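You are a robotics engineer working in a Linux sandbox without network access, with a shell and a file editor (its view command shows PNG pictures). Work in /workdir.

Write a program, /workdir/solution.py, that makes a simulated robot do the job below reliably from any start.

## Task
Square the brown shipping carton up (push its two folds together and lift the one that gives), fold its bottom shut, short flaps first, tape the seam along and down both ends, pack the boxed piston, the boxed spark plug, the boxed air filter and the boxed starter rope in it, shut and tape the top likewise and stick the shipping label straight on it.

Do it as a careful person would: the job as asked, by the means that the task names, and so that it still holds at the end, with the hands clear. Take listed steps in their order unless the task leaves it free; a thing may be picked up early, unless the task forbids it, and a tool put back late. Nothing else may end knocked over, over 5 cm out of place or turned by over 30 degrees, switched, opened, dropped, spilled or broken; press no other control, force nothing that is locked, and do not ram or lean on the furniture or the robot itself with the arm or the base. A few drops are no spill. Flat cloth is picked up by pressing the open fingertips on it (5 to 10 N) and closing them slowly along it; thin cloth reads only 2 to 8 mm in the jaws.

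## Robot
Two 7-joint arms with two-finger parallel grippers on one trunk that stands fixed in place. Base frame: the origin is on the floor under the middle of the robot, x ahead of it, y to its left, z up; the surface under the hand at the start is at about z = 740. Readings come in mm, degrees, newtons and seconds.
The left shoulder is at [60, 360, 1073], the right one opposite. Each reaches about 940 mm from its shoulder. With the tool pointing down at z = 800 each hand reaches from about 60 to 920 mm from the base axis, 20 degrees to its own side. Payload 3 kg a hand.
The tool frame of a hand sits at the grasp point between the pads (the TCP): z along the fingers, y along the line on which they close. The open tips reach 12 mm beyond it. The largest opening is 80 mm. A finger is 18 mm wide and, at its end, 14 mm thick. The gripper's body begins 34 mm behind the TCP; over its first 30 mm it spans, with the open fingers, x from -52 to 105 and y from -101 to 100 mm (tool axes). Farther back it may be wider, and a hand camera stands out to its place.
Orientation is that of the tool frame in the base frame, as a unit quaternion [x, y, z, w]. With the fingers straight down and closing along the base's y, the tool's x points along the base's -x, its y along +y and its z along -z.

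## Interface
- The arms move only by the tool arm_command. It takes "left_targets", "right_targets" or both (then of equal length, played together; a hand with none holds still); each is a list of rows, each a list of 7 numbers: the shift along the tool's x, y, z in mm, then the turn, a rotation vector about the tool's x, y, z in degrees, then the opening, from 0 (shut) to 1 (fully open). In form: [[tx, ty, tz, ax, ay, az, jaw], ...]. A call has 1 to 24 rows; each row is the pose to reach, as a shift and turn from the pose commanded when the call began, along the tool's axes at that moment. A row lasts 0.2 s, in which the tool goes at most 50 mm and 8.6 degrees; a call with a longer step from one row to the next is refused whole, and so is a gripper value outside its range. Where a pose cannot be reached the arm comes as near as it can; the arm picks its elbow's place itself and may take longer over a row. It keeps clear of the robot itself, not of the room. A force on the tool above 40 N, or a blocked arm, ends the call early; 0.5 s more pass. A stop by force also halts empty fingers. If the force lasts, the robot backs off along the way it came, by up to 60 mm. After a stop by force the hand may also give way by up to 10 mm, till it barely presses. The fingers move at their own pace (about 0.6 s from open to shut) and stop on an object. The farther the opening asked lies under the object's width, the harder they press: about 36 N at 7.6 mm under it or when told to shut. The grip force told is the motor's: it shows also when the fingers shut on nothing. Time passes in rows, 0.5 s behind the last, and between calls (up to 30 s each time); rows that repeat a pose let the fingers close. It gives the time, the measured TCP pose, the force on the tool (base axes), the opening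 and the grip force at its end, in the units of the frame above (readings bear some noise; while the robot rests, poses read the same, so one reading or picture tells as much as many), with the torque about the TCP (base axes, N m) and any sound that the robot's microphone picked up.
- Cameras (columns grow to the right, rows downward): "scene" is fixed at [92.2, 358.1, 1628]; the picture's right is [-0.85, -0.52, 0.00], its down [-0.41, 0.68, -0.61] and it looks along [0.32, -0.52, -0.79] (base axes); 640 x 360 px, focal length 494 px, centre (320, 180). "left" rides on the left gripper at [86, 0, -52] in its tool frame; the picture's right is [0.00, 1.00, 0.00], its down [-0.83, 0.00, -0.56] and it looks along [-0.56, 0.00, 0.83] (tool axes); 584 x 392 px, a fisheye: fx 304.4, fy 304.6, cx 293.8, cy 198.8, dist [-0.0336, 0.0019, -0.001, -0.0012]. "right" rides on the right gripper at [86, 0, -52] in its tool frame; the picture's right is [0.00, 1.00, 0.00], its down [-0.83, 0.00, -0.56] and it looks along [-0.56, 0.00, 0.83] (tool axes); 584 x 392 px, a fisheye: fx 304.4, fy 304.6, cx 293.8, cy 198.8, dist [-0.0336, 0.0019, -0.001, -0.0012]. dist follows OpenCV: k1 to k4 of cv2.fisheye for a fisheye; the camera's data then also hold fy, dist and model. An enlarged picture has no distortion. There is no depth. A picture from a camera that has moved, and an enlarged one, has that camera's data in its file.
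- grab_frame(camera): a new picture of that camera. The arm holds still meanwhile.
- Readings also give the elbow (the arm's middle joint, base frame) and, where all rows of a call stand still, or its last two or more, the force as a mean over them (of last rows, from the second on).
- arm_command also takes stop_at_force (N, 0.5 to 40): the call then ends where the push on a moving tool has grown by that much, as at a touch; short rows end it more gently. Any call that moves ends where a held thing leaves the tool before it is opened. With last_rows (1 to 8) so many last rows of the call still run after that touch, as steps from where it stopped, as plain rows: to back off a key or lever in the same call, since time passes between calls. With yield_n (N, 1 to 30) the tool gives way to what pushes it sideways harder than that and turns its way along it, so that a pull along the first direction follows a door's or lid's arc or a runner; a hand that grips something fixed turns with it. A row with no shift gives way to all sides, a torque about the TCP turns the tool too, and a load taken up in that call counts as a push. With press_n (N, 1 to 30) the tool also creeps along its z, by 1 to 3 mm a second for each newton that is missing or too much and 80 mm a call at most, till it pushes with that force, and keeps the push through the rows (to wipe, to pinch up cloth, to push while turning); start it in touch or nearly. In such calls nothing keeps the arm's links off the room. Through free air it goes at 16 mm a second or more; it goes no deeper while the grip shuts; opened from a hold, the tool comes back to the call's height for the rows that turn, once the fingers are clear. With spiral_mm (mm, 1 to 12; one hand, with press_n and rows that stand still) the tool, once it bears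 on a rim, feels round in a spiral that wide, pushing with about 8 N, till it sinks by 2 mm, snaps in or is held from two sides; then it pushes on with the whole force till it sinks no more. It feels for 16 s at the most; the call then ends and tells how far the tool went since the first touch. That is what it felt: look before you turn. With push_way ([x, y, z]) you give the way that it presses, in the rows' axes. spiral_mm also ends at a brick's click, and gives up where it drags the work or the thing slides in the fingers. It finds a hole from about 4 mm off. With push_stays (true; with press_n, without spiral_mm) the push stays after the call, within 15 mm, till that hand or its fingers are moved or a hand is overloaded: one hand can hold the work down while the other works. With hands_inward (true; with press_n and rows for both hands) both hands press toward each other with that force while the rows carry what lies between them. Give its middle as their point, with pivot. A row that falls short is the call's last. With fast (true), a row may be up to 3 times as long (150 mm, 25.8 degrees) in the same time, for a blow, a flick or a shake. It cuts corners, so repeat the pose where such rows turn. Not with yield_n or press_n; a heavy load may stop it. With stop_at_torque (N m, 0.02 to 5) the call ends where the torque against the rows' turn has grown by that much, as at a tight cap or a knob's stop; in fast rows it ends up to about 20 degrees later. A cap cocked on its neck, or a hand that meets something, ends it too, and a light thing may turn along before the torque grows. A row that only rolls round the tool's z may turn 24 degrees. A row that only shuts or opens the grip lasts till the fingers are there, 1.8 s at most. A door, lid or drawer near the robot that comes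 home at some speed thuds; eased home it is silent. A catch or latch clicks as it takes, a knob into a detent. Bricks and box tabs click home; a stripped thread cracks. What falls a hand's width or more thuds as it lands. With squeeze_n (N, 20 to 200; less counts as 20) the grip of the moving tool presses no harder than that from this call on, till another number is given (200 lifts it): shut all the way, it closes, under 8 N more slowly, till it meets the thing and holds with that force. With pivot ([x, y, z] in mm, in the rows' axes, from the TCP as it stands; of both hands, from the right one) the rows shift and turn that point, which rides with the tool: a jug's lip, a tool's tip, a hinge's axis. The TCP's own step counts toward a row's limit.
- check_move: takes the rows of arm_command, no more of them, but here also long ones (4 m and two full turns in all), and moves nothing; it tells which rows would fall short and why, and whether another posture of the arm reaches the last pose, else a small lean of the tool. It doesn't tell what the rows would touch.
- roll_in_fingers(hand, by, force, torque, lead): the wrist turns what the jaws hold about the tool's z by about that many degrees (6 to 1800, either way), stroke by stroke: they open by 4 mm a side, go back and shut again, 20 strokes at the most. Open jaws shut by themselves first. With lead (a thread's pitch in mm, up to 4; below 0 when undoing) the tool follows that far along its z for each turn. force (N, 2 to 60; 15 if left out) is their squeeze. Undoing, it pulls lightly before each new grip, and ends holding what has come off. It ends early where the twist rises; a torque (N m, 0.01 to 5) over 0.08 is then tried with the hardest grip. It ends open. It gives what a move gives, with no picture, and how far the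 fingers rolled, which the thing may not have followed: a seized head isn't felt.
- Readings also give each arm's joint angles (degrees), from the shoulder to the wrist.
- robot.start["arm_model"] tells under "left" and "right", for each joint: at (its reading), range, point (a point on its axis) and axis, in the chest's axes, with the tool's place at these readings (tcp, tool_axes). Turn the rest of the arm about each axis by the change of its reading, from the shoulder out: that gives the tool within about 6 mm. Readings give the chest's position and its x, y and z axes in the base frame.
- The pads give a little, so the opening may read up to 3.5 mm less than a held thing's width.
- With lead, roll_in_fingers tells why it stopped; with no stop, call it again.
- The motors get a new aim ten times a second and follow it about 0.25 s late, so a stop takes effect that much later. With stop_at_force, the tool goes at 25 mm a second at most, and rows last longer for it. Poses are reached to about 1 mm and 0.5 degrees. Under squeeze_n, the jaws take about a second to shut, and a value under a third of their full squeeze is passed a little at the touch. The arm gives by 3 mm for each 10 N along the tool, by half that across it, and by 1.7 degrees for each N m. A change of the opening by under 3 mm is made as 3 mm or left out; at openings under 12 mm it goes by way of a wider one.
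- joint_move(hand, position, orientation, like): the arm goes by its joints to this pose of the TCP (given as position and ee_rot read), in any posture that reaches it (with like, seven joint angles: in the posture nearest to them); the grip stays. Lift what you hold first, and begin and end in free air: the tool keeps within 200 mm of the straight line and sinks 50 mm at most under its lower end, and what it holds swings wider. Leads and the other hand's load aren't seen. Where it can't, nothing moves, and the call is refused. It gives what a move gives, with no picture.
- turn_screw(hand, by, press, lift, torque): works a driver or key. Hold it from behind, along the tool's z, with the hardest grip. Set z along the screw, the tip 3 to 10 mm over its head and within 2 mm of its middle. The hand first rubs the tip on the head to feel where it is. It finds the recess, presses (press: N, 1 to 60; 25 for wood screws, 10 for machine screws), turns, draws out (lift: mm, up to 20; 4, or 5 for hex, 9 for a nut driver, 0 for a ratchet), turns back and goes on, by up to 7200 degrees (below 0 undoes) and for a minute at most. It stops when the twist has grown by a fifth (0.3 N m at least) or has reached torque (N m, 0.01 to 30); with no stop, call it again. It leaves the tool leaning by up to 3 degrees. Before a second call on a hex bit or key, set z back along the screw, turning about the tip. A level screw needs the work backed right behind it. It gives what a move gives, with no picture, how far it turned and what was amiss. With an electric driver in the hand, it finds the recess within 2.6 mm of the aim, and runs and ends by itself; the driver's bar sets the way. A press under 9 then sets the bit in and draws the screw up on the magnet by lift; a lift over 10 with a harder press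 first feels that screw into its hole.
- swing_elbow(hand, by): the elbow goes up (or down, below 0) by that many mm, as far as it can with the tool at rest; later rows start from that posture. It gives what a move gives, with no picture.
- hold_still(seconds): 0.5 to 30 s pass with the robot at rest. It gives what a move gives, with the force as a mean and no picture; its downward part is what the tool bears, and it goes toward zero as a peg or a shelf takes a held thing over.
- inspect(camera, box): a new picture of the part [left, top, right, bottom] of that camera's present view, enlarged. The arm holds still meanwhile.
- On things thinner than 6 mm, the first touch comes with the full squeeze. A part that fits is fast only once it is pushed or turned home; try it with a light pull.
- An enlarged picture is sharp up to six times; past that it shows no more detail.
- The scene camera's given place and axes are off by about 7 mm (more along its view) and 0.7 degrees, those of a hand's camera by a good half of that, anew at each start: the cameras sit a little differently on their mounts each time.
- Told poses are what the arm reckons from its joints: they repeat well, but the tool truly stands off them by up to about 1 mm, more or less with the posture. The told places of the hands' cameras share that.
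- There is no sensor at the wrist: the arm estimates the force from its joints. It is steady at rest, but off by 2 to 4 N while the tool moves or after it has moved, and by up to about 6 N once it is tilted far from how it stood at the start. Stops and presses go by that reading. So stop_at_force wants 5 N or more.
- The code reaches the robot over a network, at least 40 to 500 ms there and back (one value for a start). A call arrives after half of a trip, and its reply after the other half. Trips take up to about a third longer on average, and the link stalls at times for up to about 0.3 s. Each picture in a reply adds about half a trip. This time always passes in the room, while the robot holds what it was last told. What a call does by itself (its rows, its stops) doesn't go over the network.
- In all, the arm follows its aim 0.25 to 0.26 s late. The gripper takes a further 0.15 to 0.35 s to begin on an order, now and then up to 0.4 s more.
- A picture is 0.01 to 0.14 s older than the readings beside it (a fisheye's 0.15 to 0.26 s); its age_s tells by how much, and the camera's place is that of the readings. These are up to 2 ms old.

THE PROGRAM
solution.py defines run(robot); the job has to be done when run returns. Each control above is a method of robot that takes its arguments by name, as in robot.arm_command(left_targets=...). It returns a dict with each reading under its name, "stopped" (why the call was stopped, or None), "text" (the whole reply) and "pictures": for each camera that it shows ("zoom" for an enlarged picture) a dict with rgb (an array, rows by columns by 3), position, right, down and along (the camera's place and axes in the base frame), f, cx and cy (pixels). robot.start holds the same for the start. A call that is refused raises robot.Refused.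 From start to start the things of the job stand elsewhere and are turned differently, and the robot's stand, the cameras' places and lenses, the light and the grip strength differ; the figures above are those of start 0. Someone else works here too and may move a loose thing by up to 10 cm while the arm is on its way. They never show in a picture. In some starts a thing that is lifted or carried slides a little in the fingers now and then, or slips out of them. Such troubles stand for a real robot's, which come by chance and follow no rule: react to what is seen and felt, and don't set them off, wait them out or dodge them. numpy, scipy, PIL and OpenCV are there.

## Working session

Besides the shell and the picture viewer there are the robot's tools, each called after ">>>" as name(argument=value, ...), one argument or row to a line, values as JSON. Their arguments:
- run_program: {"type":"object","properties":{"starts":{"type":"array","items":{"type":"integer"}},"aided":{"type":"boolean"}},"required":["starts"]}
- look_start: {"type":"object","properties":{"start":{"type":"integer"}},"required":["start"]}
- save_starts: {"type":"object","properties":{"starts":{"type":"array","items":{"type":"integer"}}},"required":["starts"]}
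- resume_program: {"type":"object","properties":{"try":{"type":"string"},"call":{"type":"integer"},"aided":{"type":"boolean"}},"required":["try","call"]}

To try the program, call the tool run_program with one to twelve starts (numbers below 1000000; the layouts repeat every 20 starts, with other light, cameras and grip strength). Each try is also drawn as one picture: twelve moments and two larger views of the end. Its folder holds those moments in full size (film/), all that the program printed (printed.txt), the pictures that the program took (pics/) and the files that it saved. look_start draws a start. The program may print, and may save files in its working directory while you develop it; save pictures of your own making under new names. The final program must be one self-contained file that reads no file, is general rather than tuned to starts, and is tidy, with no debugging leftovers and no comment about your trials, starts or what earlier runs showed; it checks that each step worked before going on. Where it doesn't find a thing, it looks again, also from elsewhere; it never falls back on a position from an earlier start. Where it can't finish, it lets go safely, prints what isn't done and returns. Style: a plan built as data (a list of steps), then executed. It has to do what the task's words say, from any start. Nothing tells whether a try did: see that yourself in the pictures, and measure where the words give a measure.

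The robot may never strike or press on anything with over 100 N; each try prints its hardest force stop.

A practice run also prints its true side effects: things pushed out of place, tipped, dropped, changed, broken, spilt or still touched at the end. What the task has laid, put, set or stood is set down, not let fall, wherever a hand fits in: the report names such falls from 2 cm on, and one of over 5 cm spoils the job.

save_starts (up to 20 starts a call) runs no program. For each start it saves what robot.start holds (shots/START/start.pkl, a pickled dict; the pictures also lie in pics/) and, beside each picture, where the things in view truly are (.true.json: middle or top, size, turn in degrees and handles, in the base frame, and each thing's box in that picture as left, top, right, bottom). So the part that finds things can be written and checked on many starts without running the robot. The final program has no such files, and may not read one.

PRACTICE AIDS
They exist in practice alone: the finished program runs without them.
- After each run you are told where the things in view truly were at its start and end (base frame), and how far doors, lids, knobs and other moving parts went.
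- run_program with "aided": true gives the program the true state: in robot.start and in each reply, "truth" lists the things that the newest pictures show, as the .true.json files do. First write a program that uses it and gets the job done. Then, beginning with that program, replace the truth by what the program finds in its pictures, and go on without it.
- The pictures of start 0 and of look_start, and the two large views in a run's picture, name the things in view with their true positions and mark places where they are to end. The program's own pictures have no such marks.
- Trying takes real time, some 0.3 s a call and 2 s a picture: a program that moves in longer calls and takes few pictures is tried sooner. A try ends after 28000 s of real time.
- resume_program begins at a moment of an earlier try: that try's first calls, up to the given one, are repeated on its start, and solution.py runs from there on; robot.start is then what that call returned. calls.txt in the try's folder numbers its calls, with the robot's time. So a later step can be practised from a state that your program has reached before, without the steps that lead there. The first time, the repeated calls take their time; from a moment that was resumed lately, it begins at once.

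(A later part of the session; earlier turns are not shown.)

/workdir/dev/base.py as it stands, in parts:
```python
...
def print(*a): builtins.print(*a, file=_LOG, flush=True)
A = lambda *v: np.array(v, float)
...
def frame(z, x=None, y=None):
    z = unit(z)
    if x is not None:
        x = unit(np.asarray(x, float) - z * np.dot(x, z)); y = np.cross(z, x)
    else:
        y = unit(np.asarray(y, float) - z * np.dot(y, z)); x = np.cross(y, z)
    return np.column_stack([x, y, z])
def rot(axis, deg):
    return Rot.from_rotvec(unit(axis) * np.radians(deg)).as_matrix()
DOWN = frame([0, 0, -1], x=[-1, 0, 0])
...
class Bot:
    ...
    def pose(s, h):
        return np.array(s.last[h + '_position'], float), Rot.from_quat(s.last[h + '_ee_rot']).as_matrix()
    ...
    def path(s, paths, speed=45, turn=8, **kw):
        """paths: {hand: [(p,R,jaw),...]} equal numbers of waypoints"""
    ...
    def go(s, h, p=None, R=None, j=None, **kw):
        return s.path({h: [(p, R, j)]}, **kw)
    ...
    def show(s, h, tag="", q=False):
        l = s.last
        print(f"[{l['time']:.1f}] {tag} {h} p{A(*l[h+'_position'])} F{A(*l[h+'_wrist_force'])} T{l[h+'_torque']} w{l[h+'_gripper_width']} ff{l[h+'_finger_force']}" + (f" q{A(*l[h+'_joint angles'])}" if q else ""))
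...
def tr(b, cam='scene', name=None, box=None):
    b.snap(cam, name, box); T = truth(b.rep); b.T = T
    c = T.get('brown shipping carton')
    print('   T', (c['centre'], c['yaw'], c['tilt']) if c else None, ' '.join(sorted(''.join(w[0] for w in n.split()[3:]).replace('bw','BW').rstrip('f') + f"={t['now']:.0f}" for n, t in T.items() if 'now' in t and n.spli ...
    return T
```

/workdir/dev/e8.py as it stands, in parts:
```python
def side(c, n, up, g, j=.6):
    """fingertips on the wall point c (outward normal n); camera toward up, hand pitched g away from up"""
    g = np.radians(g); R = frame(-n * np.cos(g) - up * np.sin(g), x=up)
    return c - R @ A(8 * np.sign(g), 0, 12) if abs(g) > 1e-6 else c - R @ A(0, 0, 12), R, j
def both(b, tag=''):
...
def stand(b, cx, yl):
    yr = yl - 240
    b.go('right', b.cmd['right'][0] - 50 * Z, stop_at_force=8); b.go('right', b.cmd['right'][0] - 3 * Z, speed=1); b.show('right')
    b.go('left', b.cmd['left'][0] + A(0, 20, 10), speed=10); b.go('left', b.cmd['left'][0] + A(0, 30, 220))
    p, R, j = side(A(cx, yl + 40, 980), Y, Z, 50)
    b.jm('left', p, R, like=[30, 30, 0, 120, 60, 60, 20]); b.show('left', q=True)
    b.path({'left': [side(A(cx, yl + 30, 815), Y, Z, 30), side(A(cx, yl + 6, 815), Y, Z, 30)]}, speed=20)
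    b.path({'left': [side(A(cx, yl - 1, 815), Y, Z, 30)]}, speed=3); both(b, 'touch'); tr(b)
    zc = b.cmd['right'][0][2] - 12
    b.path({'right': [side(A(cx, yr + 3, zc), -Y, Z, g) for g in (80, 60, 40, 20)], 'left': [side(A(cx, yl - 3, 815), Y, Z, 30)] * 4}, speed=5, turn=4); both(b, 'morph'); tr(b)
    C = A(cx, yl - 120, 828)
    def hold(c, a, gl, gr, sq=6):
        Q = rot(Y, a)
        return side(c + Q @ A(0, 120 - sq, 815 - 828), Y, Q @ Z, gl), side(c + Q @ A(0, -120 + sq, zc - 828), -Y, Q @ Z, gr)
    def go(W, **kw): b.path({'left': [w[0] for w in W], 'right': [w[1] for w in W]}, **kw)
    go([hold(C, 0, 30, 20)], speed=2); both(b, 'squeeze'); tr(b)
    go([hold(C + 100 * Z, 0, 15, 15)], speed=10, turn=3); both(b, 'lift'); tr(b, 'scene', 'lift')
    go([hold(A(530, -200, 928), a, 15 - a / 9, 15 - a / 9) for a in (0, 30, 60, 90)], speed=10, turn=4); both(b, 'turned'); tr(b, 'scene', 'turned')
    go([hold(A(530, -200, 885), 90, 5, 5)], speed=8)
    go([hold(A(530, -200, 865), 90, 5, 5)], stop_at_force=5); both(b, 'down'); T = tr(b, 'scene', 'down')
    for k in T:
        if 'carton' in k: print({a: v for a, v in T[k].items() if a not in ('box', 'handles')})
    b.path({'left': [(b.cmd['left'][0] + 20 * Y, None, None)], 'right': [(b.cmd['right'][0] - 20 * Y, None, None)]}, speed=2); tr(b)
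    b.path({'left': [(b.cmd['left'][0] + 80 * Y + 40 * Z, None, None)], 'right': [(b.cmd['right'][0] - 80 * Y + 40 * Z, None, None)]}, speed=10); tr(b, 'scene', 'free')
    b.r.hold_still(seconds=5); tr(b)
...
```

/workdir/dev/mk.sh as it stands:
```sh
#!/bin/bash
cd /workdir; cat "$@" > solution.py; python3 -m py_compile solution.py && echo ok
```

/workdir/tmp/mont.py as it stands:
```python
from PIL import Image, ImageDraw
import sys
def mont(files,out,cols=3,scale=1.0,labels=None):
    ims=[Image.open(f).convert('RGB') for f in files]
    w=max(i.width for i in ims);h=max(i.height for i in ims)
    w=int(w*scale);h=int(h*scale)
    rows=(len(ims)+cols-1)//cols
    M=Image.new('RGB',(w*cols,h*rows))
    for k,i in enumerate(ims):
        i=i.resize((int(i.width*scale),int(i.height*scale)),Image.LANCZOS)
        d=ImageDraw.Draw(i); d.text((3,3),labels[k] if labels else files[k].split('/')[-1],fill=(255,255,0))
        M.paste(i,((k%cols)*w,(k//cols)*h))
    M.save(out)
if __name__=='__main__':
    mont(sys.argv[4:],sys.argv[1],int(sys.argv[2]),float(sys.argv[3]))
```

```bash
cd /workdir; dev/lg 60 230
```

```text
runs/015_start33
STOP stopped in row 5 (left hand): the force on the tool passed its limit at 40 N (the readings are from after the stop); the commanded
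[19.9]  right p[ 580.  -396.5  811.9] F[ 0.1  0.8 -0.1] T[-0.01, 0.07, 0.01] w48.0 ff0.0
[27.9]  left p[580.2 -33.  984.1] F[ 2.3  1.7 -0.1] T[-0.16, -0.17, -0.28] w48.0 ff0.0 q[ 73.5  24.2 -46.5 113.3  73.8  52.6  72.6]
[32.8] touch left p[580.3 -72.8 813.8] F[ 3.4  3.4 -2.9] T[-0.32, -0.1, -0.53] w48.0 ff0.0 q[ 57.7  46.  -29.9 107.  111.4  63.3  41.6]
[32.8] touch right p[ 580.1 -396.3  811.9] F[-1.5  0.7  0.1] T[-0.03, -0.1, 0.04] w48.0 ff0.1 q[  2.2  22.7  -5.6 132.6   3.6  24.8  84.1]
   T ([581.0, -116.0, 742.0], -90.0, 0) bb=0 bt=0 fb=-0 ft=-0 lb=0 lt=0 lw=2
[41.3] morph left p[580.6 -75.5 813.9] F[ 3.5  3.1 -2.7] T[-0.36, -0.16, -0.55] w48.0 ff0.0 q[ 57.7  46.  -29.7 106.7 111.4  63.   41.8]
[41.3] morph right p[ 580.6 -337.8  797.1] F[0.3 1.4 0.9] T[-0.03, 0.41, -0.48] w48.0 ff0.0 q[-41.2  44.6  25.8 115.9  53.2  65.8  30.2]
   T ([581.0, -116.0, 742.0], -90.0, 0) bb=0 bt=0 fb=-0 ft=-0 lb=0 lt=0 lw=2
[43.3] squeeze left p[580.5 -78.1 814. ] F[ 3.6  3.3 -2.3] T[-0.29, -0.14, -0.6] w48.0 ff0.1 q[ 57.8  46.2 -29.6 106.4 111.5  62.8  42. ]
[43.3] squeeze right p[ 580.2 -334.7  797.2] F[0.4 2.2 0.5] T[-0.08, 0.4, -0.46] w48.0 ff0.0 q[-41.   44.5  26.  116.2  53.5  65.4  30.2]
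   T ([581.0, -116.0, 742.0], -90.0, 0) bb=0 bt=0 fb=-0 ft=-0 lb=0 lt=0 lw=2
[47.1] lift left p[580.3 -79.2 910.1] F[ 5.7  1.8 -1.6] T[-0.1, -0.34, -0.71] w48.0 ff0.0 q[ 55.3  36.7 -29.8 112.  114.7  73.2  40.3]
[47.1] lift right p[ 579.8 -335.6  896. ] F[-0.8  1.1  1.2] T[0.09, 0.32, -0.72] w48.0 ff0.0 q[-45.2  33.1  29.  120.1  57.   75.   34.7]
   T ([581.0, -116.0, 742.0], -90.0, 0) bb=0 bt=0 fb=-0 ft=-0 lb=0 lt=0 lw=2
[55.8] turned left p[509.9 -73.1 928.1] F[ 5.7  0.5 -1.7] T[0.09, -0.5, -0.67] w48.0 ff0.1 q[ 44.7  31.3 -18.2 122.3 115.3  86.9 118.7]
[55.8] turned right p[ 494.4 -326.1  928.7] F[-1.2  1.6  2.4] T[-0.19, 0.49, -0.79] w48.0 ff0.1 q[-43.7  27.7  21.4 129.3  59.7  94.  116.1]
   T ([581.0, -116.0, 742.0], -90.0, 0) bb=0 bt=0 fb=-0 ft=-0 lb=0 lt=0 lw=2
[60.6] down left p[510.4 -72.7 865.1] F[ 5.  -1.2  1. ] T[0.2, -0.63, -0.63] w48.0 ff0.0 q[ 42.3  40.2 -15.9 118.4 116.8  89.3 114.3]
[60.6] down right p[ 495.  -325.8  865.4] F[0.1 1.9 1.2] T[-0.05, 0.55, -0.53] w48.0 ff0.1 q[-43.   37.7  20.8 125.5  57.   89.3 112.2]
   T ([581.0, -116.0, 742.0], -90.0, 0) bb=0 bt=0 fb=-0 ft=-0 lb=0 lt=0 lw=2
{'name': 'brown shipping carton', 'centre': [581.0, -116.0, 742.0], 'size': [240.0, 101.0, 4.0], 'yaw': -90.0, 'tilt': 0, 'foot_top_z': [740.0, 744.0]}
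{'name': 'brown shipping carton inside', 'top': [537.0, -116.0, 829.0], 'size': [228.0, 158.0], 'yaw': -90.0}
{'name': 'brown shipping carton left bottom flap', 'centre': [492.0, -80.0, 748.0], 'moves': 'turns', 'axis': [-0.01, -1.0, 0.03], 'pivot': [535.0, -80.0, 749.0], 'now': 0.3, 'shut_open': [90.0, 0.0]}
{'name': 'brown shipping carton back bottom flap', 'centre': [486.0, -285.0, 751.0], 'moves': 'turns', 'axis': [-0.01, -1.0, 0.0], 'pivot': [529.0, -285.0, 752.0], 'now': 0.4, 'shut_open': [90.0, 0.0]}
{'name': 'brown shipping carton front bottom flap', 'centre': [487.0, -115.0, 742.0], 'moves': 'turns', 'axis': [0.01, 1.0, 0.0], 'pivot': [531.0, -116.0, 742.0], 'now': -0.0, 'shut_open': [90.0, 0.0]}
{'name': 'brown shipping carton left wall', 'centre': [582.0, -81.0, 749.0], 'moves': 'turns', 'axis': [-1.0, 0.01, 0.0], 'pivot': [581.0, -166.0, 750.0], 'now': 2.0, 'shut_open': [90.0, 0.0]}
{'name': 'brown shipping carton back wall', 'centre': [580.0, -286.0, 752.0], 'moves': 'turns', 'axis': [-1.0, 0.01, 0.0], 'pivot': [579.0, -406.0, 750.0], 'now': 178.0, 'shut_open': [90.0, 0.0]}
{'name': 'brown shipping carton left top flap', 'centre': [671.0, -81.0, 748.0], 'moves': 'turns', 'axis': [0.01, 1.0, -0.03], 'pivot': [628.0, -81.0, 749.0], 'now': 0.3, 'shut_open': [90.0, 0.0]}
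{'name': 'brown shipping carton front top flap', 'centre': [675.0, -117.0, 742.0], 'moves': 'turns', 'axis': [-0.01, -1.0, 0.0], 'pivot': [632.0, -116.0, 742.0], 'now': -0.0, 'shut_open': [90.0, 0.0]}
{'name': 'brown shipping carton back top flap', 'centre': [674.0, -286.0, 751.0], 'moves': 'turns', 'axis': [0.01, 1.0, 0.0], 'pivot': [631.0, -286.0, 752.0], 'now': 0.4, 'shut_open': [90.0, 0.0]}
   T ([581.0, -116.0, 742.0], -90.0, 0) bb=0 bt=0 fb=-0 ft=-0 lb=0 lt=0 lw=2
   T ([581.0, -116.0, 742.0], -90.0, 0) bb=0 bt=0 fb=-0 ft=-0 lb=0 lt=0 lw=2
   T ([581.0, -116.0, 742.0], -90.0, 0) bb=0 bt=0 fb=-0 ft=-0 lb=0 lt=0 lw=2
```

```bash
cd /workdir; head -12 runs/015_start33/calls.txt | cut -c1-330; python3 tmp/mont.py tmp/a.png 2 1 runs/015_start33/film/0[12]_*.png; cut -c1-200 runs/009_start13/log.txt | head -50
```

```text
1 3.2 s arm_command
2 5.3 s arm_command
3 7.7 s arm_command
4 13.5 s arm_command
5 15.4 s arm_command
6 18.3 s arm_command
7 19.9 s arm_command
8 21.5 s arm_command
9 23.5 s arm_command
10 27.9 s joint_move
11 31.1 s arm_command
12 32.8 s arm_commandcut: runs/009_start13/log.txt: No such file or directory
```

View /workdir/tmp/a.png

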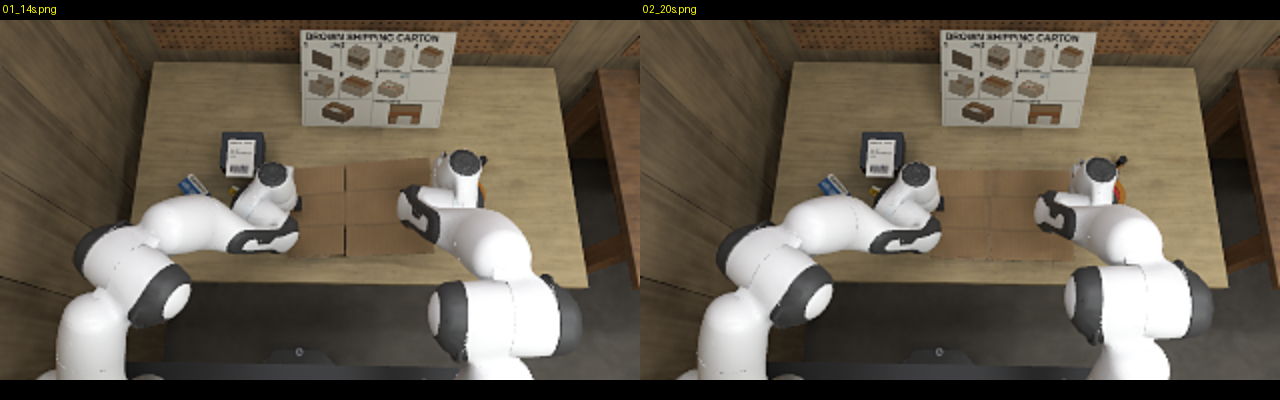

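```bash
cd /workdir; cat dev/e5.py | tail -32; ls runs/009_start13; cut -c1-170 runs/009_start13/printed.txt | head -40
```

```text
def tipz(R):
    return 12 * -R[2, 2] + 9 * abs(R[2, 0])
def run(robot):
    b = Bot(robot)
    c = A(580, -95, 742); u = -Y; w = X
    Lf = c - 120 * u; Rf = c + 290 * u
    R0 = frame(-Z, x=-u)
    def poses(th, s, tilt, sq, tr_=8, gap=0, dz=0):
        t = np.radians(th); L = Lf + s * u
        Rl = rot(w, -tilt) @ R0; Rr = rot(w, -tr_) @ R0
        edge = A(L[0], L[1], 742.5 + dz) - gap * u
        pL = edge - Rl @ A(-7.5, 0, 12); pL[2] = 743 + dz + tipz(Rl)
        pR = A(L[0], L[1], 753 + dz) + u * (240 + 170 * np.cos(t) - sq + gap) + Z * (170 * np.sin(t) - 6) - Rr @ A(7.5, 0, 4)
        return (pL, Rl, .6), (pR, Rr, .6)
    for dz, sp in [(200, 45), (40, 30), (0, 6)]:
        l, r = poses(2, 0, 3, 0, 12, gap=10, dz=dz); b.path({'left': [l], 'right': [r]}, speed=sp)
    b.show('left'); b.show('right')
    for k, (th, s, tilt, sq, t2) in enumerate([(2, 0, 3, 10, 12), (5, 0, 3, 10, 12), (10, 0, 3, 10, 12), (20, 10, 3, 6, 8), (30, 20, 3, 4, 0), (45, 50, 3, 2, 0), (60, 85, 14, 0, 0), (75, 110, 26, 0, 0), (85, 120, 31, 0, 0)]):
        l, r = poses(th, s, tilt, sq, t2)
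        if b.path({'left': [l], 'right': [r]}, speed=5, turn=2): return
        b.show('left', th); b.show('right', th)
        tr(b, 'scene', f's{k}')
    b.go('right', b.cmd['right'][0] + 60 * u, speed=5); tr(b, 'scene', 's9')
    b.go('right', b.cmd['right'][0] + 60 * Z, speed=20); tr(b, 'scene', 's10')
    robot.hold_still(seconds=10); tr(b, 'scene', 's11')
calls.txt
film
film.png
pics
printed.txt
s0.pkl
s0.png
s1.pkl
s1.png
s10.pkl
s10.png
s11.pkl
s11.png
s2.pkl
s2.png
s3.pkl
s3.png
s4.pkl
s4.png
s5.pkl
s5.png
s6.pkl
s6.png
s7.pkl
s7.png
s8.pkl
s8.png
s9.pkl
s9.png
solution.py
[7.1]  left p[580.6  42.7 755.5] F[2.3 1.  2.3] T[0.0, 0.24, -0.14] w48.0 ff0.1
[7.1]  right p[ 580.1 -401.6  758. ] F[-0.6  2.6  0.3] T[-0.25, -0.11, -0.08] w48.0 ff0.0
  off left [ 0.6  5.7 -0.6] 0.6
  off right [-0.5 -6.6 -0.1] 0.5
[8.6] 2 left p[580.6  38.8 754.9] F[ 3.  14.3  3.6] T[-0.04, 0.36, -0.32] w48.0 ff0.3
[8.6] 2 right p[ 579.5 -388.   758.3] F[  0.1 -14.9  -0.8] T[-0.2, -0.06, 0.11] w48.0 ff0.1
   T ([580.0, -91.0, 742.0], -90.0, 0) {'lewa': 2.0, 'bawa': 178.0, 'lebofl': 0.0, 'letofl': 0.0, 'batofl': 0.0, 'babofl': 0.0, 'frbofl': 0.0, 'frtofl': 0.0}
  off left [ 0.6  6.1 -0.6] 0.6
  off right [-1.1 -6.7 -1.2] 0.5
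[10.1] 5 left p[580.6  39.2 754.9] F[ 2.9 15.   3.5] T[-0.03, 0.34, -0.34] w48.0 ff0.1
[10.1] 5 right p[ 578.9 -387.6  766.1] F[  0.3 -12.9  -2. ] T[-0.29, -0.26, -0.11] w48.0 ff0.1
   T ([580.0, -90.0, 742.0], -90.0, 0) {'lewa': 4.6, 'bawa': 175.4, 'lebofl': 0.0, 'letofl': 0.0, 'batofl': 0.0, 'babofl': 0.0, 'frbofl': 0.0, 'frtofl': 0.0}
  off left [ 0.7  6.2 -0.6] 0.6
  off right [-0.3 -6.  -0.1] 0.4
[11.9] 10 left p[580.7  39.3 754.9] F[ 2.8 15.6  3.5] T[-0.07, 0.36, -0.32] w48.0 ff0.1
[11.9] 10 right p[ 579.7 -384.9  781.9] F[ -1.2 -14.   -1.7] T[-0.08, -0.23, -0.05] w48.0 ff0.1
   T ([580.0, -90.0, 742.0], -90.0, 0) {'lewa': 10.0, 'bawa': 170.1, 'lebofl': 0.0, 'letofl': 0.0, 'batofl': 0.0, 'babofl': 0.0, 'frbofl': 0.0, 'frtofl': 0.0}
  off left [ 0.8  4.9 -0.5] 0.6
  off right [-0.4 -4.2  0.2] 0.3
[14.4] 20 left p[580.8  28.  755. ] F[ 5.1 15.4  2.9] T[-0.23, 0.81, -0.46] w48.0 ff0.5
[14.4] 20 right p[ 579.6 -389.8  810.3] F[-0.5 -9.5 -0.9] T[-0.35, -0.34, 0.06] w48.0 ff0.1
   T ([580.0, -102.0, 742.0], -90.0, 0) {'lewa': 20.1, 'lebofl': 0.0, 'bawa': 159.9, 'letofl': 0.0, 'batofl': 0.0, 'babofl': 0.0, 'frbofl': 0.0, 'frtofl': 0.0}
  off left [ 1.   4.5 -0.7] 0.5
[16.8] 30 left p[581.   17.6 754.8] F[ 3.7 13.3  1.2] T[-0.02, 0.66, -0.39] w48.1 ff0.1
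[16.8] 30 right p[ 580.5 -389.3  837.2] F[-1.  -8.2  0.2] T[-0.05, 0.2, -0.07] w48.0 ff0.3
   T ([581.0, -113.0, 742.0], -90.0, 0) {'lewa': 30.6, 'lebofl': 0.0, 'letofl': 0.0, 'bawa': 149.4, 'frbofl': 0.0, 'babofl': 0.0, 'batofl': 0.0, 'frtofl': 0.0}
[19.6] 45 left p[580.5 -13.2 754.5] F[ 3.7 10.5  0. ] T[-0.13, 0.41, -0.28] w48.0 ff0.1
[19.6] 45 right p[ 579.9 -393.8  873. ] F[-0.8 -5.9  1.5] T[0.05, -0.05, -0.02] w48.0 ff0.2
   T ([580.0, -144.0, 742.0], -90.0, 0) {'lewa': 45.8, 'lebofl': 0.0, 'letofl': 0.0, 'bawa': 134.2, 'ribofl': -0.0, 'frbofl': 0.0, 'babofl': 0.0, 'batofl': 0.0}
[22.1] 60 left p[580.1 -49.2 755.6] F[ 1.2  5.5 -1.2] T[-0.16, 0.25, -0.16] w48.0 ff0.1
[22.1] 60 right p[ 580.2 -394.   898.1] F[-1.5 -2.   0.5] T[0.05, -0.25, -0.15] w48.0 ff0.2
   T ([580.0, -183.0, 743.0], -90.0, 1) {'lewa': 63.0, 'lebofl': 0.0, 'letofl': 0.0, 'ribofl': -0.0, 'bawa': 117.0, 'batofl': 0.0, 'babofl': 0.0, 'frbofl': 0.0, 'frtofl':
[24.7] 75 left p[580.6 -73.4 757.9] F[ 1.5  3.3 -0.8] T[-0.19, 0.28, -0.21] w48.0 ff0.1
[24.7] 75 right p[ 580.1 -376.3  915.1] F[-1.2 -1.5 -1.2] T[0.12, -0.1, -0.15] w48.1 ff0.2
   T ([580.0, -210.0, 742.0], -90.0, 0) {'lewa': 77.9, 'lebofl': 0.0, 'letofl': 0.0, 'ritofl': -0.0, 'ribofl': -0.0, 'bawa': 102.1, 'batofl': 0.0, 'babofl': 0.0, 'frbofl'
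[26.7] 85 left p[579.4 -81.8 757.4] F[ 0.9  7.5 -2.7] T[-0.74, 0.21, -0.08] w48.0 ff0.0
[26.7] 85 right p[ 579.9 -358.1  920.2] F[-0.2 -3.5 -0.3] T[0.09, -0.06, -0.11] w48.0 ff0.1
   T ([580.0, -228.0, 743.0], -90.0, 1) {'lewa': 90.0, 'lebofl': 0.0, 'letofl': 0.0, 'ritofl': -0.0, 'ribofl': -0.0, 'bawa': 90.0, 'batofl': 0.0, 'babofl': 0.0, 'frbofl':
   T ([581.0, -217.0, 751.0], -90.0, 4) {'lewa': 61.7, 'lebofl': 0.0, 'letofl': 0.0, 'ribofl': -0.0, 'bawa': 118.3, 'batofl': 0.0, 'babofl': 0.0, 'frbofl': 0.0, 'frtofl':
   T ([580.0, -217.0, 742.0], -90.0, 0) {'lewa': 27.5, 'lebofl': 0.0, 'letofl': 0.0, 'frbofl': 0.1, 'bawa': 152.5, 'frtofl': -0.0, 'batofl': 0.0, 'babofl': 0.0}
```

```bash
cd /workdir; cat > dev/e9.py <<'E'
def run(robot):
    b = Bot(robot)
    for ax, tl in [(Y, 0), (Y, -10), (Y, -25), (Y, -45), (Y, 20), (X, 8), (X, 16)]:
        R = rot(ax, tl) @ DOWN
        p = A(412, -200, 740) - R @ A(0, 0, 12)
        b.go('right', p + 40 * Z, R, 0, speed=30); b.go('right', p + 12 * Z, speed=6)
        b.go('right', p - 8 * Z, speed=1, stop_at_force=5); z0 = b.pose('right')[0][2]; f0 = b.last['right_wrist_force'][2]
        b.go('right', b.cmd['right'][0] - 3 * Z, speed=1); print('touch', ax, tl, round(z0 - 740, 1), f0, round(b.pose('right')[0][2] - 740, 1), b.last['right_wrist_force'][2])
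        b.go('right', p + 40 * Z, speed=20)
    b.go('right', A(500, -300, 950), DOWN)
    c = A(580, -95, 742); u = -Y; w = X; R0 = frame(-Z, x=-u)
    def poses(c, zl, tl, t2, sq, lift=0, dz=0):
        Lf = c - 120 * u; Rl = rot(w, -tl) @ R0; Rr = rot(w, -t2) @ R0
        pL = A(Lf[0], Lf[1], zl + dz) + u * sq / 2 - Rl @ A(-7.5, 0, 12)
        pR = A(Lf[0], Lf[1], 753 + dz + lift) + u * (410 - sq / 2) - Rr @ A(7.5, 0, 4)
        return {'left': [(pL, Rl, .6)], 'right': [(pR, Rr, .6)]}
    b.path(poses(c, 743, 3, 12, -20, dz=200)); b.path(poses(c, 743, 3, 12, -20, dz=40), speed=30)
    for zl, tl, t2, sq in [(743.5, 3, 12, 10), (745, 3, 12, 10), (745, 8, 12, 10), (745, 8, 12, 20), (744, 8, 18, 10), (743.5, 3, 18, 20), (746.5, 15, 18, 15), (743.5, 0, 18, 15)]:
        b.path(poses(c, zl, tl, t2, -16, dz=10), speed=6); b.path(poses(c, zl, tl, t2, -16), speed=3)
        b.path(poses(c, zl, tl, t2, sq), speed=2); f = [b.last[h + '_wrist_force'][1] for h in ('left', 'right')]
        b.path(poses(c, zl, tl, t2, sq, 14), speed=1.5); f += [b.last[h + '_wrist_force'][1] for h in ('left', 'right')]
        print((zl, tl, t2, sq), f, b.pose('left')[0], b.pose('right')[0]); tr(b)
        b.path(poses(c, zl, tl, t2, sq), speed=3); b.path(poses(c, zl, tl, t2, -16), speed=3); T = tr(b)
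        c = A(*T['brown shipping carton']['centre'])
E
dev/mk.sh dev/base.py dev/e9.py
```

```text
ok
```

>>> run_program(
  starts=[33],
  aided=true,
)

```text
start 33: the program ran to its end; ended at 194 s after 102 calls; force stops 0; side effects: none; picture: runs/016_start33/film.png
truly, at the start (base frame, mm): brown shipping carton middle [580.0, -95.0, 742.0], turned -90.0 degrees; boxed piston middle [519.0, 248.0, 768.0], turned -150.0 degrees; brown shipping carton inside top [535.0, -95.0, 828.0], turned -90.0 degrees; boxed spark plug middle [625.0, 142.0, 753.0], turned -115.0 degrees; boxed air filter middle [640.0, 289.0, 757.0], turned -136.0 degrees; boxed starter rope middle [502.0, 122.0, 755.0], turned 109.0 degrees; shipping label middle [720.0, 150.0, 815.0], turned -90.0 degrees; brown shipping carton back top flap middle [674.0, -265.0, 752.0], turned to 0.0 degrees (shut 90.0, open 0.0); brown shipping carton back wall middle [580.0, -265.0, 752.0], turned to 178.0 degrees (shut 90.0, open 0.0); brown shipping carton front top flap middle [674.0, -95.0, 742.0], turned to 0.0 degrees (shut 90.0, open 0.0); brown shipping carton left top flap middle [670.0, -60.0, 749.0], turned to 0.0 degrees (shut 90.0, open 0.0); brown shipping carton left wall middle [580.0, -60.0, 749.0], turned to 2.0 degrees (shut 90.0, open 0.0); brown shipping carton back bottom flap middle [486.0, -265.0, 752.0], turned to 0.0 degrees (shut 90.0, open 0.0); carton leaflet middle [959.0, -230.0, 873.0], turned -90.0 degrees; label feeder middle [746.0, 150.0, 777.0], turned -90.0 degrees; brown shipping carton front bottom flap middle [486.0, -95.0, 742.0], turned to 0.0 degrees (shut 90.0, open 0.0)
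truly, at the end (base frame, mm): brown shipping carton middle [579.0, -88.0, 742.0], turned -90.0 degrees; boxed piston middle [519.0, 248.0, 768.0], turned -150.0 degrees; brown shipping carton inside top [534.0, -88.0, 828.0], turned -90.0 degrees; boxed spark plug middle [625.0, 142.0, 753.0], turned -115.0 degrees; boxed air filter middle [640.0, 289.0, 757.0], turned -136.0 degrees; boxed starter rope middle [502.0, 122.0, 755.0], turned 109.0 degrees; shipping label middle [720.0, 150.0, 815.0], turned -90.0 degrees; brown shipping carton left wall middle [579.0, -53.0, 749.0], turned to 2.0 degrees (shut 90.0, open 0.0); red tape gun middle [594.0, -506.0, 769.0], turned 2.0 degrees; brown shipping carton left bottom flap middle [489.0, -53.0, 749.0], turned to 0.0 degrees (shut 90.0, open 0.0); brown shipping carton back wall middle [578.0, -258.0, 752.0], turned to 178.0 degrees (shut 90.0, open 0.0); brown shipping carton left top flap middle [669.0, -53.0, 749.0], turned to 0.0 degrees (shut 90.0, open 0.0); brown shipping carton back top flap middle [672.0, -259.0, 752.0], turned to 0.0 degrees (shut 90.0, open 0.0); brown shipping carton back bottom flap middle [484.0, -258.0, 752.0], turned to 0.0 degrees (shut 90.0, open 0.0); brown shipping carton front bottom flap middle [485.0, -88.0, 742.0], turned to 0.0 degrees (shut 90.0, open 0.0); brown shipping carton front top flap middle [673.0, -89.0, 742.0], turned to 0.0 degrees (shut 90.0, open 0.0)
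truly, parts that move: brown shipping carton back top flap turns from 90 (shut) to 0 (open) degrees: 0 at the start, 0 to 0 on the way, 0 at the end; brown shipping carton back wall turns from 90 (shut) to 0 (open) degrees: 178 at the start, 173.2 to 178 on the way, 178 at the end; brown shipping carton front top flap turns from 90 (shut) to 0 (open) degrees: 0 at the start, 0 to 0 on the way, 0 at the end; brown shipping carton left top flap turns from 90 (shut) to 0 (open) degrees: 0 at the start, 0 to 0 on the way, 0 at the end; brown shipping carton left wall turns from 90 (shut) to 0 (open) degrees: 2 at the start, 2 to 6.8 on the way, 2 at the end; brown shipping carton back bottom flap turns from 90 (shut) to 0 (open) degrees: 0 at the start, 0 to 0 on the way, 0 at the end; brown shipping carton front bottom flap turns from 90 (shut) to 0 (open) degrees: 0 at the start, 0 to 0 on the way, 0 at the end; brown shipping carton left bottom flap turns from 90 (shut) to 0 (open) degrees: 0 at the start, 0 to 0 on the way, 0 at the end
```

```bash
cd /workdir; dev/lg 90 150 | grep -v "^  off\|^STOP stopped in row .* as much"
```

```text
runs/016_start33
touch [0. 1. 0.] 0 12.4 -0.4 12.4 8.7
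touch [0. 1. 0.] -10 13.7 0.0 13.7 8.5
touch [0. 1. 0.] -25 14.9 0.0 14.9 8.7
STOP right hand out of reach, approached as far as the arm can: row 2 (row 2: joint 6 at its end (1 is at the shoulder); short by 3.0 m
STOP right hand out of reach, approached as far as the arm can: row 2 (row 2: joint 6 at its end (1 is at the shoulder); short by 6.0 m
STOP right hand out of reach, approached as far as the arm can: row 8 (row 8: joint 6 at its end (1 is at the shoulder); short by 3.0 m
touch [0. 1. 0.] -45 42.4 0.0 39.3 -0.3
touch [0. 1. 0.] 20 14.6 0.0 14.6 9.7
touch [1. 0. 0.] 8 14.1 0.3 14.1 8.3
touch [1. 0. 0.] 16 15.4 0.9 15.4 10.0
(743.5, 3, 12, 10) [13.0, -11.8, 12.3, -10.9] [580.6  33.3 754.7] [ 579.3 -392.6  772.4]
   T ([581.0, -96.0, 746.0], -90.0, 2) bb=0 bt=0 fb=0 ft=0 lb=0 lt=0 lw=2
   T ([580.0, -96.0, 742.0], -90.0, 0) bb=0 bt=0 fb=0 ft=0 lb=0 lt=0 lw=2
(745, 3, 12, 10) [13.2, -12.1, 13.1, -12.0] [580.5  32.5 755.7] [ 579.5 -392.9  772.7]
   T ([580.0, -97.0, 746.0], -90.0, 2) bb=0 bt=0 fb=0 ft=0 lb=0 lt=0 lw=2
   T ([579.0, -96.0, 742.0], -90.0, 0) bb=0 bt=0 fb=0 ft=0 lb=0 lt=0 lw=2
(745, 8, 12, 10) [12.9, -12.9, 12.8, -11.1] [579.5  33.5 755.1] [ 579.  -392.9  772.7]
   T ([580.0, -96.0, 746.0], -90.0, 2) bb=0 bt=0 fb=0 ft=0 lb=0 lt=0 lw=2
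   T ([579.0, -96.0, 742.0], -90.0, 0) bb=0 bt=0 fb=0 ft=0 lb=0 lt=0 lw=2
(745, 8, 12, 20) [24.4, -21.8, 23.5, -20.6] [580.7  33.2 755.1] [ 578.4 -392.6  772.8]
   T ([580.0, -97.0, 742.0], -90.0, 0) bb=0 bt=0 fb=0 ft=0 lb=0 lt=0 lw=7
   T ([579.0, -96.0, 742.0], -90.0, 0) bb=0 bt=0 fb=0 ft=0 lb=0 lt=0 lw=2
(744, 8, 18, 10) [15.2, -13.4, 14.6, -12.0] [579.5  33.3 754.9] [ 578.5 -392.7  773. ]
   T ([579.0, -97.0, 746.0], -90.0, 2) bb=0 bt=0 fb=0 ft=0 lb=0 lt=0 lw=2
   T ([579.0, -96.0, 742.0], -90.0, 0) bb=0 bt=0 fb=0 ft=0 lb=0 lt=0 lw=2
(743.5, 3, 18, 20) [23.4, -20.5, 22.3, -20.8] [580.6  32.  755.1] [ 577.9 -392.3  772.9]
   T ([579.0, -97.0, 742.0], -90.0, 0) bb=0 bt=0 fb=0 ft=0 lb=0 lt=0 lw=6
   T ([578.0, -96.0, 742.0], -90.0, 0) bb=0 bt=0 fb=0 ft=0 lb=0 lt=0 lw=2
(746.5, 15, 18, 15) [9.3, -9.4, 10.6, -8.4] [579.2  29.7 759. ] [ 577.4 -388.   773. ]
   T ([579.0, -92.0, 746.0], -90.0, 2) bb=0 bt=0 fb=0 ft=0 lb=0 lt=0 lw=2
   T ([579.0, -88.0, 742.0], -90.0, 0) bb=0 bt=0 fb=0 ft=0 lb=0 lt=0 lw=2
(743.5, 0, 18, 15) [18.4, -15.3, 18.4, -15.4] [579.9  40.4 755. ] [ 578.6 -383.8  773.5]
   T ([580.0, -89.0, 742.0], -90.0, 0) bb=0 bt=0 fb=0 ft=0 lb=0 lt=0 lw=6
   T ([579.0, -88.0, 742.0], -90.0, 0) bb=0 bt=0 fb=0 ft=0 lb=0 lt=0 lw=2
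```

```bash
cd /workdir; cat > dev/sq.py <<'E'
def square(b, c, u, shift=100):
    w = np.cross(Z, u); Lf = c - 120 * u; R0 = frame(-Z, x=-u)
    def poses(th, s, tilt, sq, t2=8, gap=0, dz=0):
        t = np.radians(th); L = Lf + s * u * shift / 120
        Rl = rot(w, -tilt) @ R0; Rr = rot(w, -t2) @ R0
        pL = A(L[0], L[1], 743 + dz + 17.4 * np.sin(np.radians(tilt))) + (sq / 2 - gap) * u - Rl @ A(-8.7, 0, 12.4)
        pR = A(L[0], L[1], 747 + dz) + u * (240 + 170 * np.cos(t) - sq / 2 + gap) + Z * (170 * np.sin(t)) - Rr @ A(8.7, 0, 4)
        return (pL, Rl, .6), (pR, Rr, .6)
    def go(W, **kw): return b.path({'left': [x[0] for x in W], 'right': [x[1] for x in W]}, **kw)
    for dz, sp in [(200, 45), (40, 30), (0, 6)]: go([poses(2, 0, 3, 0, 12, gap=10, dz=dz)], speed=sp)
    go([poses(2, 0, 3, 22, 12)], speed=3); b.show('left'); b.show('right')
    go([poses(7, 0, 3, 22, 12)], speed=2)
    go([poses(*a) for a in [(12, 0, 3, 18, 12), (20, 10, 3, 12, 8), (30, 20, 3, 8, 0), (45, 50, 3, 4, 0), (60, 85, 14, 2, 0), (75, 110, 26, 0, 0), (85, 120, 31, 0, 0)]], speed=5, turn=2)
    b.show('left'); b.show('right'); tr(b)
E
sed -i 's/A(8 \* np.sign(g), 0, 12)/A(8.7 * np.sign(g), 0, 12.4)/' dev/e8.py
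python3 - <<'E'
s=open('/workdir/dev/e8.py').read()
s=s.replace("""    for k in T:
        if 'carton' in k: print({a: v for a, v in T[k].items() if a not in ('box', 'handles')})
""","")
s=s.replace("    yr = yl - 240\n","").replace("b.show('right')\n    b.go('left', b.cmd['left'][0] + A(0, 20, 10)","b.show('right')\n    yr = b.cmd['right'][0][1] + 9; yl = yr + 240\n    b.go('left', b.cmd['left'][0] + A(0, 20, 10)").replace("like=[30, 30, 0, 120, 60, 60, 20]","like=[29, 17, 3, 115, 57, 39, 79]")
s=s.replace("Q = rot(Y, a)","Q = rot(Y, a)").replace("for a in (0, 30, 60, 90)]","for a in (0, 30, 60, 90)]")
open('/workdir/dev/e8.py','w').write(s)
E
dev/mk.sh dev/base.py dev/sq.py dev/e8.py
```

```text
ok
```

>>> run_program(
  starts=[33],
  aided=true,
)

```text
start 33: the program ran to its end; ended at 83 s after 34 calls; force stops 0; side effects: parcel gun was pushed out of place; picture: runs/017_start33/film.png
truly, at the start (base frame, mm): brown shipping carton middle [580.0, -95.0, 742.0], turned -90.0 degrees; boxed piston middle [519.0, 248.0, 768.0], turned -150.0 degrees; brown shipping carton inside top [535.0, -95.0, 828.0], turned -90.0 degrees; boxed spark plug middle [625.0, 142.0, 753.0], turned -115.0 degrees; boxed air filter middle [640.0, 289.0, 757.0], turned -136.0 degrees; boxed starter rope middle [502.0, 122.0, 755.0], turned 109.0 degrees; shipping label middle [720.0, 150.0, 815.0], turned -90.0 degrees; brown shipping carton back top flap middle [674.0, -265.0, 752.0], turned to 0.0 degrees (shut 90.0, open 0.0); brown shipping carton back wall middle [580.0, -265.0, 752.0], turned to 178.0 degrees (shut 90.0, open 0.0); brown shipping carton front top flap middle [674.0, -95.0, 742.0], turned to 0.0 degrees (shut 90.0, open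 0.0); brown shipping carton left top flap middle [670.0, -60.0, 749.0], turned to 0.0 degrees (shut 90.0, open 0.0); brown shipping carton left wall middle [580.0, -60.0, 749.0], turned to 2.0 degrees (shut 90.0, open 0.0); brown shipping carton back bottom flap middle [486.0, -265.0, 752.0], turned to 0.0 degrees (shut 90.0, open 0.0); carton leaflet middle [959.0, -230.0, 873.0], turned -90.0 degrees; label feeder middle [746.0, 150.0, 777.0], turned -90.0 degrees; brown shipping carton front bottom flap middle [486.0, -95.0, 742.0], turned to 0.0 degrees (shut 90.0, open 0.0)
truly, at the end (base frame, mm): brown shipping carton middle [582.0, -124.0, 742.0], turned -90.0 degrees; boxed piston middle [519.0, 248.0, 768.0], turned -150.0 degrees; brown shipping carton inside top [537.0, -124.0, 828.0], turned -90.0 degrees; boxed spark plug middle [625.0, 142.0, 753.0], turned -115.0 degrees; boxed air filter middle [640.0, 289.0, 757.0], turned -136.0 degrees; boxed starter rope middle [502.0, 122.0, 755.0], turned 109.0 degrees; shipping label middle [720.0, 150.0, 815.0], turned -90.0 degrees; brown shipping carton right wall middle [580.0, -329.0, 749.0], turned to 5.1 degrees (shut 90.0, open 0.0); brown shipping carton left bottom flap middle [492.0, -88.0, 753.0], turned to 0.0 degrees (shut 90.0, open 0.0); red tape gun middle [612.0, -564.0, 769.0], turned 8.0 degrees; brown shipping carton back wall middle [580.0, -293.0, 761.0], turned to 174.9 degrees (shut 90.0, open 0.0); brown shipping carton right top flap middle [670.0, -330.0, 749.0], turned to -0.0 degrees (shut 90.0, open 0.0); brown shipping carton left wall middle [582.0, -88.0, 753.0], turned to 5.1 degrees (shut 90.0, open 0.0); brown shipping carton right bottom flap middle [490.0, -328.0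, 749.0], turned to -0.0 degrees (shut 90.0, open 0.0); brown shipping carton back top flap middle [674.0, -294.0, 761.0], turned to 0.0 degrees (shut 90.0, open 0.0); brown shipping carton front bottom flap middle [488.0, -123.0, 742.0], turned to 0.1 degrees (shut 90.0, open 0.0)
truly, parts that move: brown shipping carton back top flap turns from 90 (shut) to 0 (open) degrees: 0 at the start, 0 to 0 on the way, 0 at the end; brown shipping carton back wall turns from 90 (shut) to 0 (open) degrees: 178 at the start, 91.9 to 178 on the way, 174.9 at the end; brown shipping carton front top flap turns from 90 (shut) to 0 (open) degrees: 0 at the start, 0 to 0 on the way, 0 at the end; brown shipping carton left top flap turns from 90 (shut) to 0 (open) degrees: 0 at the start, 0 to 0 on the way, 0 at the end; brown shipping carton left wall turns from 90 (shut) to 0 (open) degrees: 2 at the start, 2 to 88.1 on the way, 5.1 at the end; brown shipping carton back bottom flap turns from 90 (shut) to 0 (open) degrees: 0 at the start, 0 to 0 on the way, 0 at the end; brown shipping carton front bottom flap turns from 90 (shut) to 0 (open) degrees: 0 at the start, 0 to 0.1 on the way, 0.1 at the end; brown shipping carton left bottom flap turns from 90 (shut) to 0 (open) degrees: 0 at the start, 0 to 0 on the way, 0 at the end
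```

```bash
cd /workdir; dev/lg 90 170 | grep -v "^  off\|^STOP stopped in row .* as much"
```

```text
runs/017_start33
[10.1]  left p[581.   33.  755.3] F[-0.6 24.7  7.1] T[0.09, 0.15, -0.37] w48.0 ff0.0
[10.1]  right p[ 578.8 -392.4  759.1] F[ -0.2 -21.7   1.1] T[-0.11, -0.04, 0.13] w48.0 ff0.1
[22.7]  left p[580.3 -60.5 758.3] F[ 1.7  5.7 -0.7] T[-0.52, -0.08, -0.23] w48.0 ff0.2
[22.7]  right p[ 579.6 -339.5  920.5] F[-1.7 -3.5  1.4] T[0.16, -0.15, 0.01] w48.0 ff0.3
   T ([581.0, -202.0, 743.0], -90.0, 1) bb=0 bt=0 fb=0 lb=0 lt=0 lw=88 rb=-0 rt=-0
[26.8]  right p[ 580.1 -339.3  910.6] F[-1.6 -2.1 -0.1] T[0.24, 0.01, 0.04] w48.0 ff0.1
[36.6]  left p[580.2 -36.5 984.3] F[ 2.2  0.8 -1.4] T[-0.06, -0.11, -0.26] w48.0 ff0.2 q[ 26.9  17.6   6.1 114.7  56.1  38.5  79.7]
[41.3] touch left p[580.  -76.7 813.4] F[ 3.3  4.8 -0.8] T[-0.27, -0.19, -0.47] w48.0 ff0.1 q[ 19.7  42.7  14.4 105.3  93.   40.8  37.3]
[41.3] touch right p[ 579.8 -339.   910. ] F[-1.1 -0.1 -0.4] T[-0.01, -0.1, 0.05] w48.0 ff0.0 q[  6.6   9.4  -4.3 133.1   1.   37.6  91.8]
   T ([582.0, -125.0, 742.0], -90.0, 0) bb=0 bt=0 fb=0 ft=0 lb=0 lt=0 lw=30 rb=-0
[46.9] morph left p[580.1 -78.3 813.4] F[ 4.5  4.2 -0.8] T[-0.14, -0.23, -0.56] w48.0 ff0.0 q[ 19.8  42.9  14.4 105.   93.   40.6  37.3]
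[46.9] morph right p[ 579.6 -341.9  894.3] F[-1.   0.8  0.8] T[0.08, 0.28, -0.57] w48.0 ff0.0 q[-20.7  27.7   3.3 119.6  63.6  81.1  31.9]
   T ([582.0, -125.0, 742.0], -90.0, 0) bb=0 bt=0 fb=0 ft=0 lb=0 lt=0 lw=30 rb=-0
[49.0] squeeze left p[579.9 -80.7 813.1] F[ 5.5  4.6 -1. ] T[-0.24, -0.12, -0.64] w48.0 ff0.1 q[ 20.   43.   14.5 104.8  93.1  40.4  37.4]
[49.0] squeeze right p[ 579.5 -338.4  894.1] F[0.  0.2 1.1] T[0.1, 0.32, -0.48] w48.0 ff0.0 q[-20.5  27.6   3.5 119.9  63.8  80.8  31.9]
   T ([582.0, -125.0, 742.0], -90.0, 0) bb=0 bt=0 fb=0 ft=0 lb=0 lt=0 lw=30 rb=-0
[52.7] lift left p[579.9 -81.6 909. ] F[ 5.9  0.3 -2.1] T[0.05, -0.4, -0.89] w48.0 ff0.0 q[ 12.6  34.8  18.9 110.3  99.2  52.9  34.7]
[52.7] lift right p[ 579.4 -338.2  992.3] F[-0.5  2.3  0.5] T[-0.03, 0.32, -0.56] w48.0 ff0.0 q[-22.6  18.2   3.8 120.7  65.2  89.9  38.7]
   T ([582.0, -125.0, 742.0], -90.0, 0) bb=0 bt=0 fb=0 ft=0 lb=0 lt=0 lw=30 rb=-0
[62.2] turned left p[509.  -73.2 927.7] F[5.3 0.  0.9] T[0.35, -0.5, -0.67] w48.0 ff0.1 q[  4.3  32.7  24.9 121.3 103.   69.2 113.8]
[62.2] turned right p[ 591.5 -326.9  927.6] F[0.1 1.5 1.2] T[-0.05, 0.49, -0.55] w48.0 ff0.0 q[ -2.6  38.3 -19.  109.6  76.5 111.6 118.4]
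   T ([582.0, -124.0, 742.0], -91.0, 0) bb=0 bt=0 fb=0 lb=0 lt=0 lw=26 rb=-0
[68.0] down left p[509.1 -73.2 863.9] F[ 7.3 -0.5  1.7] T[0.4, -0.66, -0.7] w48.0 ff0.0 q[  5.5  42.1  23.2 117.2 101.7  69.4 108.6]
[68.0] down right p[ 591.5 -326.1  865.4] F[-1.5  1.5  2.1] T[-0.19, 0.56, -0.64] w48.0 ff0.1 q[ -3.9  46.5 -17.2 105.6  76.8 110.4 114.6]
   T ([582.0, -124.0, 747.0], -90.0, 3) bb=0 bt=0 fb=0 ft=0 lb=0 lt=0 lw=8
   T ([582.0, -124.0, 742.0], -90.0, 0) bb=0 bt=0 fb=0 ft=0 lb=0 lt=0 lw=5
   T ([582.0, -124.0, 742.0], -90.0, 0) bb=0 bt=0 fb=0 ft=0 lb=0 lt=0 lw=5
   T ([582.0, -124.0, 742.0], -90.0, 0) bb=0 bt=0 fb=0 ft=0 lb=0 lt=0 lw=5
```

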